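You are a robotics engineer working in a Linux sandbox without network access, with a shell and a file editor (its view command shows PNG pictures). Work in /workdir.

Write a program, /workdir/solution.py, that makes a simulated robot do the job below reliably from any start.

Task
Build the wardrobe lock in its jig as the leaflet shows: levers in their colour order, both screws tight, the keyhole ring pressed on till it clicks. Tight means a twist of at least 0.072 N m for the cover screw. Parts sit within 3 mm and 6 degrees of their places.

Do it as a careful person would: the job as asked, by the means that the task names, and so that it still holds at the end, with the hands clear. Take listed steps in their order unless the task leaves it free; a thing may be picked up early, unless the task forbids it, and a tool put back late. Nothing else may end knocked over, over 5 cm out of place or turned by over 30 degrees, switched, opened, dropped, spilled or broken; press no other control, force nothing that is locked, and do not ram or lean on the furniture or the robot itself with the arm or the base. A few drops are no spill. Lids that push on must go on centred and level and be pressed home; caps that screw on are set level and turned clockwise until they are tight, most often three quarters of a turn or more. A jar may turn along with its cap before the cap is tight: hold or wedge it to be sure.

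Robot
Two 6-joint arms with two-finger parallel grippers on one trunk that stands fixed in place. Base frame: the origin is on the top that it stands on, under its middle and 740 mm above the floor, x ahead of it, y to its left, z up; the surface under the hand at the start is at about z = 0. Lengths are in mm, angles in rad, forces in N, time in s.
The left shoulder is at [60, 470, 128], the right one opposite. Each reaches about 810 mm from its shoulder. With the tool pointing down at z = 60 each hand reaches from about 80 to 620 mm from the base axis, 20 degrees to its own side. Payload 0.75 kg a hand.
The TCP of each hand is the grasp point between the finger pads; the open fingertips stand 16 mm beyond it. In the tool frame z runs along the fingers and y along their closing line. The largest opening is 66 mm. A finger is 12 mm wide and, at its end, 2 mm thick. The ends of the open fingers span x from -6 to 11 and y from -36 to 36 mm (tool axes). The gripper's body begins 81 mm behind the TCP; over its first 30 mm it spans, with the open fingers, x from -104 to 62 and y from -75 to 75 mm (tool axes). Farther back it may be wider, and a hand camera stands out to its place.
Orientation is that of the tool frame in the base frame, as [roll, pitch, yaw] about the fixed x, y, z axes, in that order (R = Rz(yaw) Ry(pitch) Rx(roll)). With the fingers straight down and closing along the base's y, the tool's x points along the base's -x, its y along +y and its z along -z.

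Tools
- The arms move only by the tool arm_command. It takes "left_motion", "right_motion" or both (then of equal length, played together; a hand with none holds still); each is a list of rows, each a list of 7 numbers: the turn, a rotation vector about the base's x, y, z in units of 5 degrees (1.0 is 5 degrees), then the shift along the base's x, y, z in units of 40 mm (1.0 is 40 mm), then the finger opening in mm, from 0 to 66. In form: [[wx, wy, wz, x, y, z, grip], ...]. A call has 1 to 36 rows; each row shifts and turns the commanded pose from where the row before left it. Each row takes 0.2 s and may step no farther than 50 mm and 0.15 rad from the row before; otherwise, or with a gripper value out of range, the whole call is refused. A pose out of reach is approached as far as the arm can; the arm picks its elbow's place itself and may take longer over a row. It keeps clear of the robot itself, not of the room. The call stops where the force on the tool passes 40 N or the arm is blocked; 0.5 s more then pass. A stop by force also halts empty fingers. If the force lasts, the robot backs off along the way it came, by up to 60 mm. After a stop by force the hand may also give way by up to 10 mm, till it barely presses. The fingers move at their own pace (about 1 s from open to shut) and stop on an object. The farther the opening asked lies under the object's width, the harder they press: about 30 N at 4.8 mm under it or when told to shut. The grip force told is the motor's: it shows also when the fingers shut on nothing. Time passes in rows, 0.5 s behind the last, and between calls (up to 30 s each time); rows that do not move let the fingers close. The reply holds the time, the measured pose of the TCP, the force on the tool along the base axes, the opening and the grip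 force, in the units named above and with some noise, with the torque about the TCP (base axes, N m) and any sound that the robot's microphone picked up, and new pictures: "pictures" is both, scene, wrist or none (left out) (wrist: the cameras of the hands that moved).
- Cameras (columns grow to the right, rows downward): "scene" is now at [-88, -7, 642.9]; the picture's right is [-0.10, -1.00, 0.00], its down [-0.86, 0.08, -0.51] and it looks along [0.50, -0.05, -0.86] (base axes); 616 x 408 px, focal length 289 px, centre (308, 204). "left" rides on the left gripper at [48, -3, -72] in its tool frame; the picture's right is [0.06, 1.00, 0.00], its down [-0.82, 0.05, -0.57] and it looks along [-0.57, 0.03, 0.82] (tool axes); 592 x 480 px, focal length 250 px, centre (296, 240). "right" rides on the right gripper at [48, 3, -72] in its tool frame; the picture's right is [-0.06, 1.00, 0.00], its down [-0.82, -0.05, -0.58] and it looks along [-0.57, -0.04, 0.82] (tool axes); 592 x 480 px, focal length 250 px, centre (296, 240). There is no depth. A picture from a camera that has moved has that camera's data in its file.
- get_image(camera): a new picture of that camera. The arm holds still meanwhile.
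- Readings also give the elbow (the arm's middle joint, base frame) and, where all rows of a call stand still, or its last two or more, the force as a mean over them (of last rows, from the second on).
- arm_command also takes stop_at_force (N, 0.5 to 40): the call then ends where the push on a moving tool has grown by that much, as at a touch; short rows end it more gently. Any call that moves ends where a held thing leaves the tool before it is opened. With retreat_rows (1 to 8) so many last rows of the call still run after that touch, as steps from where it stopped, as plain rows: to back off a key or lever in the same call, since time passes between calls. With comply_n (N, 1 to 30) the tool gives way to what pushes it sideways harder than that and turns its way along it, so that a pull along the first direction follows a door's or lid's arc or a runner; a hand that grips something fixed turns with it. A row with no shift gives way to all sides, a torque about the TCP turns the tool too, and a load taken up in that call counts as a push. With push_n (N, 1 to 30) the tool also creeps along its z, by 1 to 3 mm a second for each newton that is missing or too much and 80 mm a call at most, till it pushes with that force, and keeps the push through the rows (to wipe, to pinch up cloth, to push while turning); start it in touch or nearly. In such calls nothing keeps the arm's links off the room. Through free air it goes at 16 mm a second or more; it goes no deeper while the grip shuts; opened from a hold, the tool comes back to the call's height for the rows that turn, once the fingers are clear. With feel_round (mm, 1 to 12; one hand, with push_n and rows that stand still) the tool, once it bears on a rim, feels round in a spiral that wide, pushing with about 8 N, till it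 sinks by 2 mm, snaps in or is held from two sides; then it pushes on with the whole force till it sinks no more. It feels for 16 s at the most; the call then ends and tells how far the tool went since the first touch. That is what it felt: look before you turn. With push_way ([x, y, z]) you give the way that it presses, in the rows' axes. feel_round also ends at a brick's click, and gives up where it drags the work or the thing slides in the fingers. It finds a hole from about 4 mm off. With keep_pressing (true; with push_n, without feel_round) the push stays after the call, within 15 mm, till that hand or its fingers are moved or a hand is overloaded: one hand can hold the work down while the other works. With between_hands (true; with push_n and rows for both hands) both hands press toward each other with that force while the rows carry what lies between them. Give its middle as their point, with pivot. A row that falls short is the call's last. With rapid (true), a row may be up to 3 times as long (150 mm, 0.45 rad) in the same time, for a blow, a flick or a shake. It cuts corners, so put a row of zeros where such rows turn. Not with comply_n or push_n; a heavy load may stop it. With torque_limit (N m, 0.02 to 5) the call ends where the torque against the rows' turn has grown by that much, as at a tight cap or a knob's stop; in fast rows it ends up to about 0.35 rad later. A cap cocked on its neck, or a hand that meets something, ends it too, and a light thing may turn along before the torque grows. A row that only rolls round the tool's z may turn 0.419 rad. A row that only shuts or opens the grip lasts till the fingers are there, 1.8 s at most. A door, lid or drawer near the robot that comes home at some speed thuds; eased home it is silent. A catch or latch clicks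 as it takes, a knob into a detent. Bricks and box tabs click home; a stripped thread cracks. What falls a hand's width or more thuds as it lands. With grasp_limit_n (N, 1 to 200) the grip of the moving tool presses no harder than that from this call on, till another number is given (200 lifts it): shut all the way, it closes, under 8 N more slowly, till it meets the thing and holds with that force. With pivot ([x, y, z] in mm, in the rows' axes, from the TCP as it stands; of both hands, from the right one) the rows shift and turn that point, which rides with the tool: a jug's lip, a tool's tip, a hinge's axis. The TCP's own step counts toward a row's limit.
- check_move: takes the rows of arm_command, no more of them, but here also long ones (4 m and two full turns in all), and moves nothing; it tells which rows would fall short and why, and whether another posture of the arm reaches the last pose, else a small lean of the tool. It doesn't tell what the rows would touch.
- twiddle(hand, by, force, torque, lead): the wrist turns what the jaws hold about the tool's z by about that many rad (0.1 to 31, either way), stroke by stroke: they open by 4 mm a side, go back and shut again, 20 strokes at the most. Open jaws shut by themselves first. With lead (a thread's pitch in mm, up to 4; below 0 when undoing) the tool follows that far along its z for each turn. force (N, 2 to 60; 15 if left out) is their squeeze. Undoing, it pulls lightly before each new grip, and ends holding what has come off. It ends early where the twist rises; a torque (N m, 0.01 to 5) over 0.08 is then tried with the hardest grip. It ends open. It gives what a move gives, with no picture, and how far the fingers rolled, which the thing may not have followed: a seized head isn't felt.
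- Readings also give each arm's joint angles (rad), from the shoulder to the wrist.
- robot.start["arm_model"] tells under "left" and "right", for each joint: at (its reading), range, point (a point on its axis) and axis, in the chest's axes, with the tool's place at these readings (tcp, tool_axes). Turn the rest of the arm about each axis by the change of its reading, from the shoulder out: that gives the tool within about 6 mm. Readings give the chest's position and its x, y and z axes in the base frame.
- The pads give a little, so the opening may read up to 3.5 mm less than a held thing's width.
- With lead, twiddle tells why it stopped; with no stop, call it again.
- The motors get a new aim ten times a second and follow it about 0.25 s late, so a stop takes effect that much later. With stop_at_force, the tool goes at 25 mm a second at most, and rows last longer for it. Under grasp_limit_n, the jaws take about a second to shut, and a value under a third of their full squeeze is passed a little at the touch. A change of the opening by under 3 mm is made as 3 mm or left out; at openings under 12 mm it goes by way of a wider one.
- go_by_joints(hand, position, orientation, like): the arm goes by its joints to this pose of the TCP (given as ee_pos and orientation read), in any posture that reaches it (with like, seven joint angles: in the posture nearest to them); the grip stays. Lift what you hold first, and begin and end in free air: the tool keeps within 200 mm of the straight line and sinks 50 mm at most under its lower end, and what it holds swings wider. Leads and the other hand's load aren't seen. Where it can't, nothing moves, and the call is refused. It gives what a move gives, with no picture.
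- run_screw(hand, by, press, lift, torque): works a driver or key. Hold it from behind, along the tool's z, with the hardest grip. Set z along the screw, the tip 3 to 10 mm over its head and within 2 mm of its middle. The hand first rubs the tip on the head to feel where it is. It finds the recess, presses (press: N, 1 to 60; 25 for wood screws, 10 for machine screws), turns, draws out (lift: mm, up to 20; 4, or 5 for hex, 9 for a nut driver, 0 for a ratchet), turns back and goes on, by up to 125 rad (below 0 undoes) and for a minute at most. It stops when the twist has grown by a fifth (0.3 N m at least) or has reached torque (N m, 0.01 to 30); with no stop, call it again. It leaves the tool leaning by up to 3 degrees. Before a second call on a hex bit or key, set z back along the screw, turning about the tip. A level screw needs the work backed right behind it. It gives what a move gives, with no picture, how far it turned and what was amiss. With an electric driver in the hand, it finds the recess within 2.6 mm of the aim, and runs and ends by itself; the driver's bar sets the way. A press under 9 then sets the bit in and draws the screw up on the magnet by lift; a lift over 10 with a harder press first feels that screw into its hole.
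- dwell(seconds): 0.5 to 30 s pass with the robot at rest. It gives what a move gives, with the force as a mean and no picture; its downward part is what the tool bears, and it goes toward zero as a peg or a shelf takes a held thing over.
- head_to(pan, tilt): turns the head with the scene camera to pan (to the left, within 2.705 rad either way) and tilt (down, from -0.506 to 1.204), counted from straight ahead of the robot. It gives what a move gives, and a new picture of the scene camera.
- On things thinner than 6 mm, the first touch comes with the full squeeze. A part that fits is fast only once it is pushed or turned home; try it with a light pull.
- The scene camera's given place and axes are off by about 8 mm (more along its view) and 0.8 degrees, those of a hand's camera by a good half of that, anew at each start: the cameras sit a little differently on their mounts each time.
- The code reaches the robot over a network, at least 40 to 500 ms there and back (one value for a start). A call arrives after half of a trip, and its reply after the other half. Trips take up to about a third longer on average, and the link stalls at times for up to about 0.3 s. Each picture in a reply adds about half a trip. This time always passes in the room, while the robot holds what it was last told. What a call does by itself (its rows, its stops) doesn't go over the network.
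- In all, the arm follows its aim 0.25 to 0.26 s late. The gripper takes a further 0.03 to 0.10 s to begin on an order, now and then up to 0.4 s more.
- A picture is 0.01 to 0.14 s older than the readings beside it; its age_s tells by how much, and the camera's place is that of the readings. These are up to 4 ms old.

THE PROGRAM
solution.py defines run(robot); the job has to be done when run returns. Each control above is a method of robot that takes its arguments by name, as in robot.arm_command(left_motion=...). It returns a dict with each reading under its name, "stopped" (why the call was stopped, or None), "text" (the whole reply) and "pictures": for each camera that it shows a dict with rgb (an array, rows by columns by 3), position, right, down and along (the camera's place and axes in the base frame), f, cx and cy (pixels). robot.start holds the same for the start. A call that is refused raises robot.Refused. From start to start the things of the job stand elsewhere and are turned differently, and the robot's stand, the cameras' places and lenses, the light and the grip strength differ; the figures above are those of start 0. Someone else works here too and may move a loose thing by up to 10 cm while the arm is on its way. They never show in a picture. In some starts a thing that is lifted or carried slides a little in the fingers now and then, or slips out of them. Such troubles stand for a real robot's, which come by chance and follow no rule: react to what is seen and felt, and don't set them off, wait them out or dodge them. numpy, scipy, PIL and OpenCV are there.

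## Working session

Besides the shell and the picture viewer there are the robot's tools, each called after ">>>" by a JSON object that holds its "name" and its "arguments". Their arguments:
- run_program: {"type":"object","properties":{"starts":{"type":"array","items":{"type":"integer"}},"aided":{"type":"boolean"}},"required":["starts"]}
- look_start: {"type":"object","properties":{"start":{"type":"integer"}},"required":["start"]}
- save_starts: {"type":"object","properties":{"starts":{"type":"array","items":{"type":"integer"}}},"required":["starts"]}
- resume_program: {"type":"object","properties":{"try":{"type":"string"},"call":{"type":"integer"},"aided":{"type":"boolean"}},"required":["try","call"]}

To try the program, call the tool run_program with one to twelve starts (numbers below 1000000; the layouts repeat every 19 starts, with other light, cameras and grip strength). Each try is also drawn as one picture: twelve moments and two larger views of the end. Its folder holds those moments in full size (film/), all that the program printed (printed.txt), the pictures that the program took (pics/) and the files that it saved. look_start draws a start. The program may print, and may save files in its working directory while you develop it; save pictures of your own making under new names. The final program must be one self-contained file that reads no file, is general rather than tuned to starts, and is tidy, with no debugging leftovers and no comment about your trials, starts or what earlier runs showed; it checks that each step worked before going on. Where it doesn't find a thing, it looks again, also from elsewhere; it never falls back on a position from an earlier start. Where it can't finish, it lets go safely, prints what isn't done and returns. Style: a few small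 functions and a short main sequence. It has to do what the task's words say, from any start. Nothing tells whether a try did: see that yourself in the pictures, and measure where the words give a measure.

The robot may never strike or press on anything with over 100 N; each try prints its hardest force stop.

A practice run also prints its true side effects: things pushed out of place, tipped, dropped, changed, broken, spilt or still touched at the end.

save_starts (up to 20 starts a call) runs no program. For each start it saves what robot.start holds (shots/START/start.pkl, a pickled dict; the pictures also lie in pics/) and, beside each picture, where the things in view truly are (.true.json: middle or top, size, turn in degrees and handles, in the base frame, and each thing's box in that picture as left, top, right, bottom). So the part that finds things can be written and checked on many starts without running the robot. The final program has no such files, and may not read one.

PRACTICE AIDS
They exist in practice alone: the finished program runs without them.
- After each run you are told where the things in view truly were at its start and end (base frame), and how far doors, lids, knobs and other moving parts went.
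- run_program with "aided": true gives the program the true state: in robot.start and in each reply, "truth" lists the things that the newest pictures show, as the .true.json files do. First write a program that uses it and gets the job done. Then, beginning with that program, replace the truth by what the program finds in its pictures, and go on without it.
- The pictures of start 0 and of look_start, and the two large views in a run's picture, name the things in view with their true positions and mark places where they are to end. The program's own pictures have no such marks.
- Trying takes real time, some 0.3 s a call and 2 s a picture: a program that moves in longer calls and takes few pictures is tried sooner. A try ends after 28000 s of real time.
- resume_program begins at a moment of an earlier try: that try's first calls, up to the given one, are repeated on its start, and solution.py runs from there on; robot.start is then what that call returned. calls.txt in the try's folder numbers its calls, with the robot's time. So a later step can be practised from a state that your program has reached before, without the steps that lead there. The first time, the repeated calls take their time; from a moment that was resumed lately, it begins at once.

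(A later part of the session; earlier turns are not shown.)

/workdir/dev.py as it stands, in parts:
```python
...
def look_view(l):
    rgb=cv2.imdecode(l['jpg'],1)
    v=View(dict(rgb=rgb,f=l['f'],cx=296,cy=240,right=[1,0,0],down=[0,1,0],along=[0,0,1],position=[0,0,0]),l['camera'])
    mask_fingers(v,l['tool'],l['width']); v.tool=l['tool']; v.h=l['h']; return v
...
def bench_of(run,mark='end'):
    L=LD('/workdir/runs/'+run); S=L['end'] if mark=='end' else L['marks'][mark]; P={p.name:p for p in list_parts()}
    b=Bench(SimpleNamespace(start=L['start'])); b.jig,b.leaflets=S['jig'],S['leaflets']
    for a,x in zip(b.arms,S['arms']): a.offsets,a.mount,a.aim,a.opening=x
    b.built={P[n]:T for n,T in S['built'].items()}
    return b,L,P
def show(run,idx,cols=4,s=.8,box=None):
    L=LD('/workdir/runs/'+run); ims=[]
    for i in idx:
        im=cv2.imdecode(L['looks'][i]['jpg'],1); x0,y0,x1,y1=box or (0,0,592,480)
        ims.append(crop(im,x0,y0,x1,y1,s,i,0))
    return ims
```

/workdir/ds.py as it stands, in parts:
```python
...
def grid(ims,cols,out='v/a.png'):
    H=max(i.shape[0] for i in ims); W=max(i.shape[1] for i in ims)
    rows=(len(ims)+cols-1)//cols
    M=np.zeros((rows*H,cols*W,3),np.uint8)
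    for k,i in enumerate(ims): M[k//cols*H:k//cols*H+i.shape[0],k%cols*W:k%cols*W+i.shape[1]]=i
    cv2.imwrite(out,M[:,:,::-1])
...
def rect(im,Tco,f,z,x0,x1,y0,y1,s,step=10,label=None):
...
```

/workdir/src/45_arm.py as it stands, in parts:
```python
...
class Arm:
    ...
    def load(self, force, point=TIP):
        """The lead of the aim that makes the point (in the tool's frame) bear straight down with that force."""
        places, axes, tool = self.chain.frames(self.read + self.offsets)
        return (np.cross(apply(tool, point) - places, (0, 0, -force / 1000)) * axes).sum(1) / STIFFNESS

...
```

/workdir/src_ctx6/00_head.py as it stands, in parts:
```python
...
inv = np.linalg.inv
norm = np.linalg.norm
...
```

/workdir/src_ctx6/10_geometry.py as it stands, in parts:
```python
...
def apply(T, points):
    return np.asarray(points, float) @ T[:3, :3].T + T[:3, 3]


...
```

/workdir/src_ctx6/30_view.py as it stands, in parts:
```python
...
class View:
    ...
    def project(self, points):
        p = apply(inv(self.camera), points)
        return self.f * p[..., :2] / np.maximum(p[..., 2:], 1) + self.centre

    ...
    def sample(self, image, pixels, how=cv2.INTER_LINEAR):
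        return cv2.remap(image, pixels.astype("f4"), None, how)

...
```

```bash
cd /workdir && for s in 15 18; do echo "######## $s"; awk '/done cover/{f=1} f' runs/042_start$s/notes.txt | grep -v "settle\| miss\| held\|spun\|rolled\| step\|again\|ring\|eased" | cut -c1-200 | sed 's/  */ /g; s/stopped in row.*the torque grew.*/TQ/'; done; python - <<'EOF'
from dev import *
grid(show('042_start4',[74,77,80,83,89,92],box=(146,120,446,340),s=1.5),3)
EOF
```

```text
######## 15
226/54 ==== done cover
231/56 inspect first screw 0.69 0.70 [ 4.7 -2.6 0.7]
231/56 plan left 1.84 40.00
233/57 hover 0.65 65 [0.3 1. 0.1]
242/57 grip 0.82 7.80 [-0.8 -0.4 -0.4]
271/62 [([235, 60, 40], -30, 4)]
271/62 lower 0 0.38 [-0.8 0.1] [ 7.7 -10.3 14.8]
276/63 seated 0.18 0.18 [-0.7 -0.8 0.5] [0. 0.1 0. ] [([79, 48, 4], 57, 75), ([231, 62, 38], -49, 65)]
280/65 inspect first screw 0.69 0.35 [321.3 142.5 10.3]
280/65 inspect first screw 0.70 0.00 [480.4 -44.6 16.7]
312/79 inspect first screw 0.67 0.65 [ 4.8 0.8 -0.3]
312/79 plan left 10.25 -65.00
314/80 hover 0.75 44 [-0.4 -0.5 0. ]
321/80 grip 2.37 0.00 [-0.8 -1.6 -6.6]
327/82 plan left 9.08 -60.00
329/83 hover 0.06 2 [ -2.4 -11.3 -0. ]
337/87 inspect first screw 0.67 0.29 [ 34.5 118.7 0.3]
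341/89 inspect first screw 0.63 0.20 [-19.2 66.6 -2. ]
370/101 inspect first screw 0.75 0.70 [ 4.5 -0.3 -0.1]
370/101 plan right 11.42 50.00
371/101 !! arm_command None ["right hand out of reach, approached as far as the arm can: row 14 (row 14: the arm would meet the robot's body; short by 3.0 mm and 0.0 rad)"]
372/102 hover 0.68 72 [-0.3 0.3 0.1]
381/104 plan right 5.24 -45.00
384/105 hover 0.58 58 [-2.1 0.6 -0. ]
391/105 grip 2.18 7.80 [ 4.2 1.5 -0.7]
402/108 [([237, 60, 42], 56, 5), ([232, 62, 37], -23, 31)]
402/108 lower 0.86 2.41 [ 2.3 -0.3] [-1. -1.8 9.6]
425/113 [([230, 62, 38], -19, 43)]
425/113 lower 0 0.30 [ 1.2 -1.7] [ -5.4 -12.4 1. ]
430/114 seated 0.42 0.42 [ 0.4 -1. 4. ] [ 0.3 -0. 0. ] [([346, 106, 4], -171, 75), ([232, 62, 38], -20, 37)]
430/114 plan left 0.00 -0.00
433/115 hover 0.70 61 [-5.9 4.4 0. ]
437/115 grip -0.92 0.00 [-0.3 0. -0.8]
449/119 inspect first screw 0.75 0.22 [-173.9 -74.5 -33.1]
454/121 inspect first screw 0.67 0.23 [-21.9 -15.7 -22.9]
482/132 inspect first screw 0.68 0.71 [ 4. -1.5 0.4]
482/132 plan left 2.23 -50.00
485/133 hover 0.72 75 [ 0.5 -0.6 0. ]
494/135 plan right 2.15 40.00
497/136 hover 0.63 63 [-0.3 2. -0.1]
509/138 plan right 3.20 40.00
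511/139 hover 0.68 65 [0.6 0.7 0. ]
520/141 plan left 3.59 -50.00
523/142 hover 0.74 70 [ 0.8 -0.1 -0.1]
536/144 plan left 4.03 -50.00
539/145 hover 0.76 74 [ 0.7 -0.4 -0.1]
550/147 plan right 3.30 40.00
552/148 hover 0.67 64 [ 0.6 1.9 -0. ]
562/150 plan right 4.35 40.00
564/151 hover 0.71 66 [-0.4 0.4 0.1]
577/153 inspect second screw 0.68 0.66 [ 4.3 -0.9 0.3]
577/153 plan left 2.22 -50.00
580/154 hover 0.65 75 [ 0.3 -0.7 -0.1]
589/156 plan right 2.30 40.00
592/157 hover 0.65 64 [-0.1 1.2 -0.1]
604/159 plan left 3.33 -50.00
606/160 hover 0.75 70 [ 0.2 -0.1 0. ]
615/162 plan left 3.71 -50.00
617/163 hover 0.79 67 [ 0.2 -0.1 -0. ]
626/165 plan right 4.34 40.00
629/166 hover 0.55 63 [-0.9 1.8 0.1]
639/168 plan right 4.77 -50.00
642/169 hover 0.80 45 [-0.5 0.1 -0.1]
653/171 plan right 4.87 40.00
656/172 hover 0.60 63 [-1.2 0.5 0.1]
667/174 plan left 5.06 -50.00
669/175 hover 0.73 40 [-0.1 -0.3 -0. ]
680/177 inspect screwdriver 0.70 0.65 [ 0.6 -0.3 -2.8]
680/177 plan right 0.92 87.00
682/178 hover 0.66 348 [ 1. -0.8 -2. ]
688/178 grip -0.07 30.90 [0.3 1. 1. ]
692/178 swung [ 3.5 -1.7 7. -0.6 1.7 0.6] 31.60
696/179 upright 0.72 233 [ -2.7 -0.3 169.7] [-1.3 -0.1 4.8] [([267, -37, 159], 106, 88)] [ 3.5 -4.4 2.8]
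696/179 ==== done driver
700/179 swung [ 0.3 -1.4 -4.6 -0.3 -1.5 0.5] 31.60
705/180 back [([329, -355, 15], -8, 0)] [ 5.6 0.7 -2.8]
710/182 plan left 0.04 -0.00
712/183 hover 0.75 145 [ 0.2 -0.1 0.2]
718/183 grip 0.33 20.10 [-1.2 -0.5 -0.6]
725/185 lower 0 0.65 [-0.7 1. ] [ 0.8 -2.9 5.2]
730/186 seated 0.78 0.78 [ 0.6 1. -0.1] [ 0.4 -0.5 -0.1] [([236, 21, 40], 44, 0)]
738/187 )) heard: snap
738/187 pressed 20 1.08 [-2.2 0. 0.3 0. -1.2 0.3] [ 0.7 -2.7 24.2] 13.30 heard: snap
740/188 [([236, 20, 39], 44, 0)]
######## 18
199/48 ==== done cover
203/50 inspect first screw 0.70 0.10 [ 64.5 -71.2 10.3]
208/52 inspect first screw 0.68 0.53 [-1.5 -1.6 -0.5]
208/52 plan left 2.01 40.00
210/53 hover 0.57 67 [-1.2 0. 0. ]
218/53 grip 2.22 7.80 [-1.3 1.6 -3.9]
232/57 [([236, 62, 39], 0, 1)]
232/57 lower 0 -0.93 [0.3 0.7] [-5.6 6.3 4. ]
237/58 seated 0.17 0.17 [ 0.9 -0. 2.9] [-0. 0.1 0. ] [([239, 60, 38], -104, 64), ([336, 53, 4], -155, 75)]
242/60 inspect first screw 0.70 0.10 [ -88.6 -127. -25. ]
247/62 inspect first screw 0.68 0.20 [-135.6 -36.5 -33.8]
276/74 inspect first screw 0.65 0.51 [-1.2 -3.3 -0.4]
276/74 plan left 2.00 40.00
278/75 hover 0.61 67 [-0.2 -0.4 0. ]
288/77 plan left 3.34 40.00
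290/78 hover 0.57 65 [ 0. -0.1 -0. ]
299/80 plan left 3.88 45.00
301/81 hover 0.60 70 [ 0.3 -0.3 0. ]
311/83 plan left 4.90 40.00
313/84 hover 0.59 64 [-0.9 0.1 0.1]
322/86 plan left 5.80 40.00
324/87 hover 0.57 65 [-0. -0.4 0.1]
337/89 plan left 5.78 -55.00
339/90 hover 0.57 68 [-0. -0.5 0. ]
347/90 grip 1.34 7.80 [ 0.5 -0.5 -1.4]
366/94 [([239, 60, 37], -97, 37), ([234, 61, 42], -174, 7)]
366/94 lower 0 3.84 [-0.4 -0.2] [-3.1 -1. 13.4]
388/99 [([239, 61, 38], -78, 36), ([234, 60, 42], -174, 4)]
388/99 lower 0 3.72 [ 0.6 -1.5] [-0.2 3.6 12.1]
418/104 [([238, 61, 36], -48, 33), ([235, 59, 42], -175, 7)]
418/104 lower 0 4.12 [-1. -2.1] [-3. 2.8 12.7]
445/108 [([239, 62, 38], -50, 35), ([235, 58, 42], -175, 3)]
445/108 lower 0 4.28 [ 0.1 -3.2] [-2.7 0.5 12. ]
469/112 [([239, 63, 38], -74, 38), ([234, 60, 42], -175, 2)]
469/112 lower 0 4.23 [ 1.6 -2.1] [-1.9 -1.1 12.3]
485/117 [([241, 63, 38], -53, 50), ([235, 59, 42], -175, 3)]
485/117 lower 0 4.21 [-0.2 -1.3] [-3.5 1.8 11.8]
486/117 relay 2.20 [142.4 87.4 1.4]
499/119 plan right 1.75 40.00
501/120 hover 0.60 64 [ 0.4 -0. 0. ]
507/120 grip 0.03 7.70 [-1. -2.2 0.6]
521/123 [([242, 64, 38], -92, 57), ([236, 63, 45], -171, 1)]
521/123 lower 0 7.39 [0.7 1.5] [-1.8 -1.4 10.3]
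539/127 [([242, 63, 39], -91, 51), ([237, 61, 42], -169, 2)]
539/127 lower 0 4.66 [ 0.6 -0.6] [-0.9 10.4 11.2]
570/132 [([242, 63, 39], -96, 50), ([235, 62, 42], -169, 2)]
570/132 lower 0 4.38 [0.8 1.2] [-0.9 -7.7 6.7]
600/137 [([243, 63, 39], -98, 52), ([236, 61, 42], -168, 2)]
600/137 lower 0 4.32 [0.2 0.4] [ -1.4 -10.8 7.3]
608/140 [([244, 65, 38], -88, 74), ([239, 61, 42], -168, 1)]
608/140 lower 0 4.59 [2. 0.2] [-0.8 -3.3 12.1]
621/144 [([244, 65, 38], -88, 74), ([234, 63, 42], -168, 1)]
621/144 lower 0 3.92 [0.6 1.5] [-1.5 -7.4 9.8]
622/144 relay 3.30 [142.5 87.3 1.4]
633/146 plan right 1.74 40.00
635/147 hover 0.65 65 [-0. -0.5 0.1]
640/147 grip -0.00 7.80 [ 0.4 -0.7 -0.6]
679/152 [([244, 65, 38], -89, 75), ([236, 63, 42], -160, 1)]
679/152 lower 0 5.29 [0.8 1.4] [-0.5 6.1 10.7]
687/155 [([245, 66, 39], -91, 76), ([238, 63, 40], -161, 1)]
687/155 lower 0 3.56 [1.6 0.9] [-2. -6.4 11.6]
700/158 [([245, 66, 39], -91, 76), ([235, 63, 42], -160, 2)]
700/158 lower 0 5.13 [1.2 1.9] [ -2.1 -10.8 9.4]
717/162 [([244, 66, 39], -90, 76), ([238, 62, 40], -157, 30)]
717/162 lower 0 2.45 [5.4 0.5] [ 1.2 4.8 10.5]
739/167 [([245, 67, 39], -90, 75), ([234, 61, 40], -93, 89)]
739/167 lower 3.59 4.20 [-1. 1.3] [-0.8 0.6 9.1]
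758/171 [([245, 66, 39], -90, 76), ([237, 59, 39], -136, 68)]
758/171 lower 0 2.47 [ 0.4 -1. ] [0.5 0. 4.2]
759/171 relay 3.39 [142.2 87.4 1.4]
775/175 inspect second screw 0.65 0.28 [102. -10.9 -35.9]
780/177 inspect second screw 0.59 0.42 [ 79.6 -395.2 -36. ]
808/188 !! arm_command None ["right hand out of reach, approached as far as the arm can: row 29 (row 29: the arm would meet the robot's body; short by 26.0 mm and 0.07 rad)"]
810/189 !! arm_command None ["right hand out of reach, approached as far as the arm can: row 21 (row 21: the arm would meet the robot's body; short by 19.0 mm and 0.035 rad)"]
811/190 inspect second screw 0.64 0.53 [-172.5 -36.9 -0.2]
815/192 inspect screwdriver 0.69 0.60 [-5.2 -2.9 -3.6]
815/192 plan right 3.70 103.00
817/193 hover 0.65 322 [ 0.7 0.1 -1.7]
822/193 grip 0.38 31.30 [ 1.5 0. -0.1]
826/193 swung [ 5.8 -2. 5. -0.2 1.4 0.8] 31.60
830/194 upright 0.65 223 [ -9. -0.9 172. ] [ 1.9 -0.1 7.4] [([270, -40, 158], 85, 84)] [-1.4 -7. 2.9]
830/194 ==== done driver
834/194 swung [ 0.5 -3.3 -5.8 -0.3 -1.9 1. ] 31.60
839/195 back [([255, -360, 15], 20, 0)] [-6.2 -0.9 -3.6]
844/197 plan left 0.03 -0.00
846/198 hover 0.62 144 [-0.1 -0.2 0.1]
850/198 grip -0.32 20.40 [-0.5 -0.6 0.4]
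871/201 lower 0 1.60 [ 1.2 -1.1] [ 0. -3.7 13.2]
876/202 seated 0.62 0.62 [ 0. -0.1 1.6] [ 0. -0.4 -0.3] [([238, 20, 40], 30, 0)]
882/203 )) heard: snap
882/203 pressed 20 1.35 [-0.8 0.4 -0.5 0. -0.7 0. ] [-0.8 0.6 23.7] 13.40 heard: snap | hardest press of base, trunk or arm so far: 34 N
884/204 [([238, 19, 39], 30, 0)]
```

View /workdir/v/a.png

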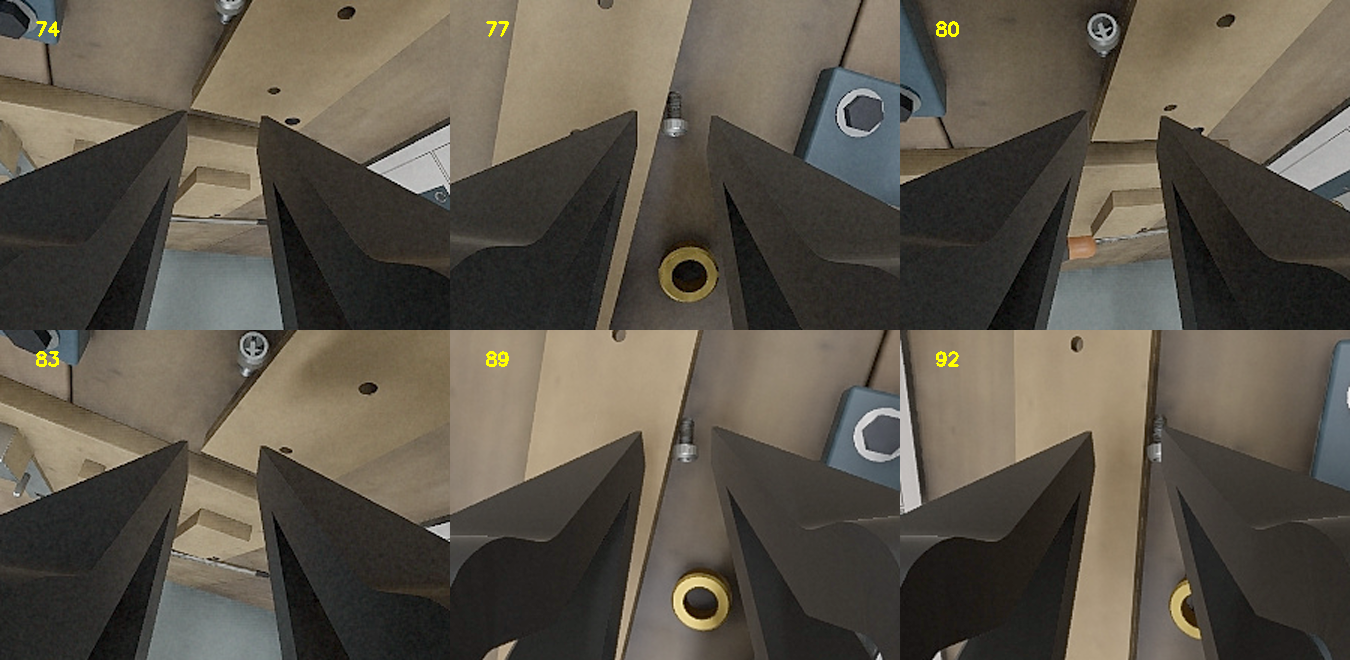

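```bash
cd /workdir && python - <<'EOF'
from dev import *
b,L,P=bench_of('042_start4')
best=[]
for i,l in enumerate(L['looks']):
    eye=l['camera'][:3,3]; c=apply(b.jig,(0,125,0))
    v=SimpleNamespace(); p=apply(inv(l['camera']),c); uv=l['f']*p[:2]/p[2]
    if p[2]>0 and abs(uv[0])<150 and -200<uv[1]<-30: best.append((norm(eye-c),i))
best.sort(); print(best[:10])
ims=[]
for d,i in best[:3]:
    l=L['looks'][i]; ims.append(rect(cv2.imdecode(l['jpg'],1),inv(l['camera'])@b.jig,l['f'],-2,-130,130,85,165,5,label=i))
grid(ims,1)
S=pickle.load(open('shots/4/start.pkl','rb'))
EOF
```

```text
[(np.float64(126.80834903026515), 151), (np.float64(137.7720789047819), 72), (np.float64(153.73274786248382), 84), (np.float64(154.39690287621698), 94), (np.float64(154.90419744409746), 70), (np.float64(155.04704788041144), 81), (np.float64(155.51132467859344), 75), (np.float64(155.68340195033755), 135), (np.float64(159.04067990962318), 150), (np.float64(171.99686728045776), 79)]
```

View /workdir/v/a.png

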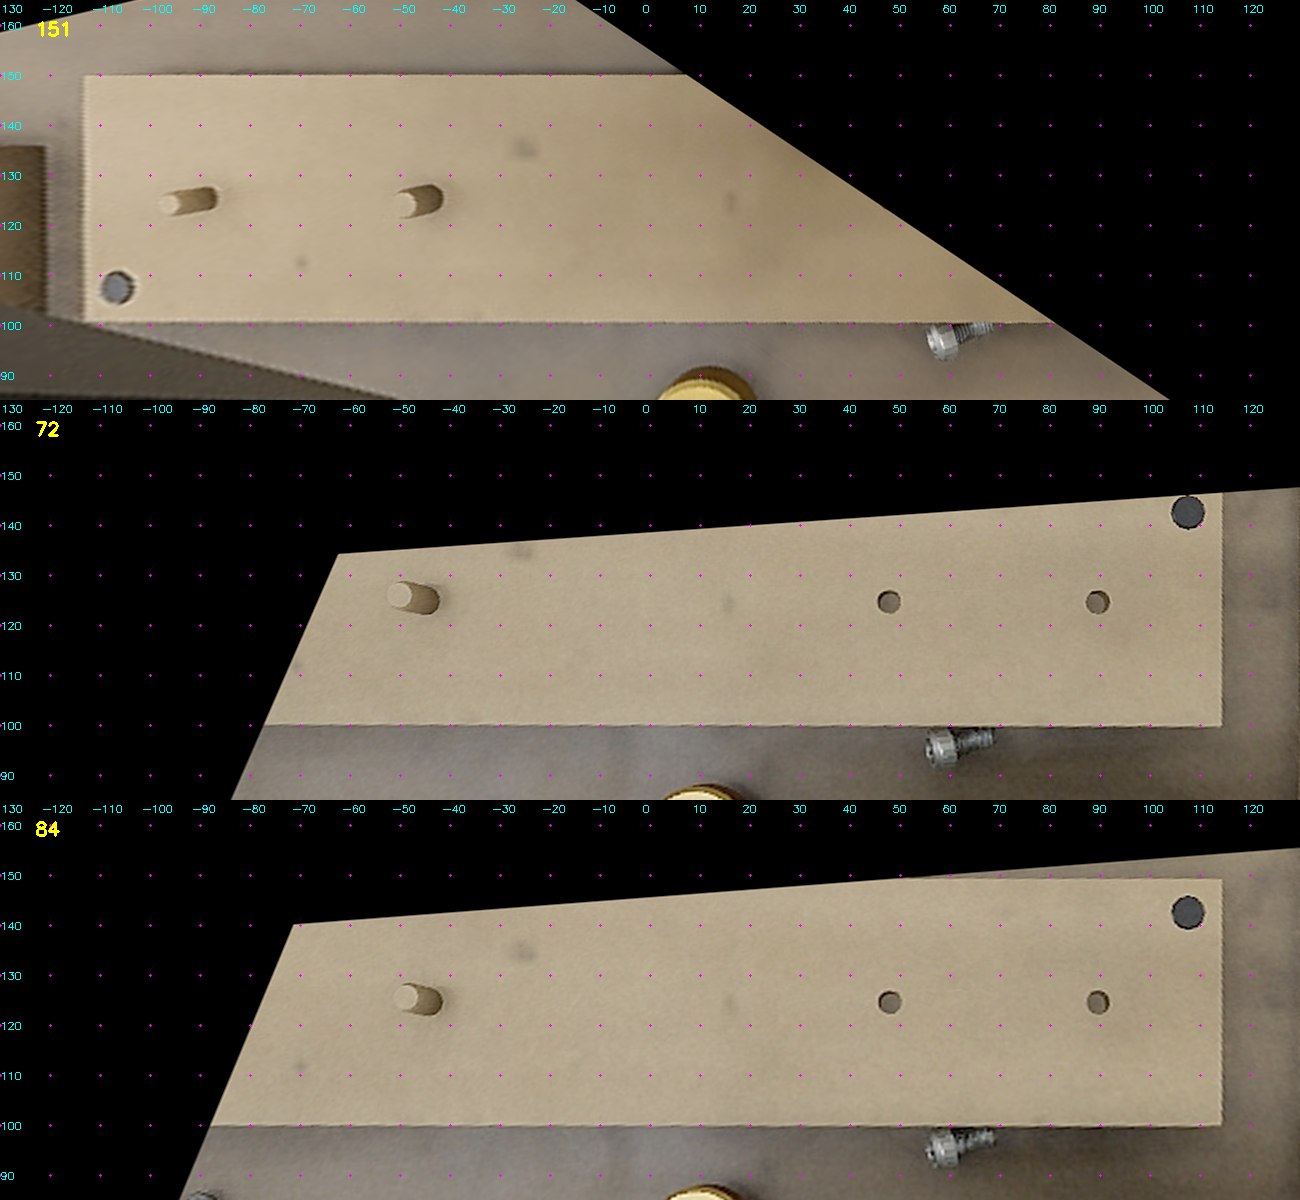

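```bash
cd /workdir && python - <<'EOF'
from dev import *
ims=[]
for run in ('042_start4','042_start8'):
    b,L,P=bench_of(run,'survey')
    xs,ys=np.meshgrid(np.arange(-380,340,.5),np.arange(220,-100,-.5)); W=apply(b.jig,np.dstack([xs,ys,0*xs-2]))
    out=np.zeros(xs.shape+(3,),'u1'); best=np.full(xs.shape,1e9)
    for l in L['looks'][:24]:
        v=look_view(l); px=v.project(W); d=norm(W-v.eye,axis=2); d=d*d/v.eye[2]
        ok=(v.sample(v.free,px,cv2.INTER_NEAREST)>0)&(d<best)&(apply(inv(v.camera),W)[...,2]>20)
        out[ok]=v.sample(v.rgb,px)[ok]; best[ok]=d[ok]
    out=(255*(out/255.)**.75).astype('u1')
    for x in range(-360,340,20):
        cv2.putText(out,str(x),((x+380)*2-14,12),0,.33,(0,255,255),1)
        for y in range(-80,220,20): cv2.circle(out,((x+380)*2,(220-y)*2),1,(255,0,255),-1)
    for y in range(-80,220,20): cv2.putText(out,str(y),(0,(220-y)*2+4),0,.33,(0,255,255),1)
    ims.append(out)
grid(ims,1)
g=pickle.load(open('gt.pkl','rb')); print(type(g), list(g)[:3]); k=list(g)[0]; print(str(g[k])[:1200])
EOF
```

```text
<class 'dict'> ['/workdir/runs/012_start11', '/workdir/runs/012_start17', '/workdir/runs/013_start0']
[{'kind': 'case', 'T': array([[  -0.82,    0.57,    0.01,  262.39],
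       [  -0.57,   -0.82,   -0.  , -177.37],
       [   0.  ,   -0.  ,    1.  ,   11.77],
       [   0.  ,    0.  ,    0.  ,    1.  ]]), 'i': 20, 'score': np.float64(0.8499066286794683), 'count': 601, 'truth': {'name': 'lock case', 'centre': [268.0, -181.0, 27.0], 'size': [104.0, 58.0, 29.0], 'yaw': -146.0, 'tilt': 0, 'foot_top_z': [12.0, 41.0]}, 'err': array([-5.53,  3.61, -0.73])}, {'kind': 'bolt', 'T': array([[   0.02,    1.  ,   -0.03,  357.91],
       [  -1.  ,    0.02,    0.  , -184.4 ],
       [   0.  ,    0.03,    1.  ,   23.62],
       [   0.  ,    0.  ,    0.  ,    1.  ]]), 'i': 21, 'score': np.float64(0.8324922443372272), 'count': 319, 'truth': {'name': 'lock bolt', 'centre': [363.0, -189.0, 31.0], 'size': [110.0, 20.0, 17.0], 'yaw': -90.0, 'tilt': 0, 'foot_top_z': [22.0, 39.0]}, 'err': array([-5.33,  4.64,  1.11])}, {'kind': 'sleeve', 'T': array([[  1.  ,  -0.  ,  -0.  , 480.11],
       [ -0.  ,   1.  ,  -0.  ,  93.28],
       [  0.  ,   0.  ,   1.  ,   0.57],
       [  0.  ,   0.  ,   0.  ,   1.  ]]), 'i': 22, 'score': np.float64(0.839081838888144), 'count': 46, 'truth': {'name': 'guide sleeve', 'centr
```

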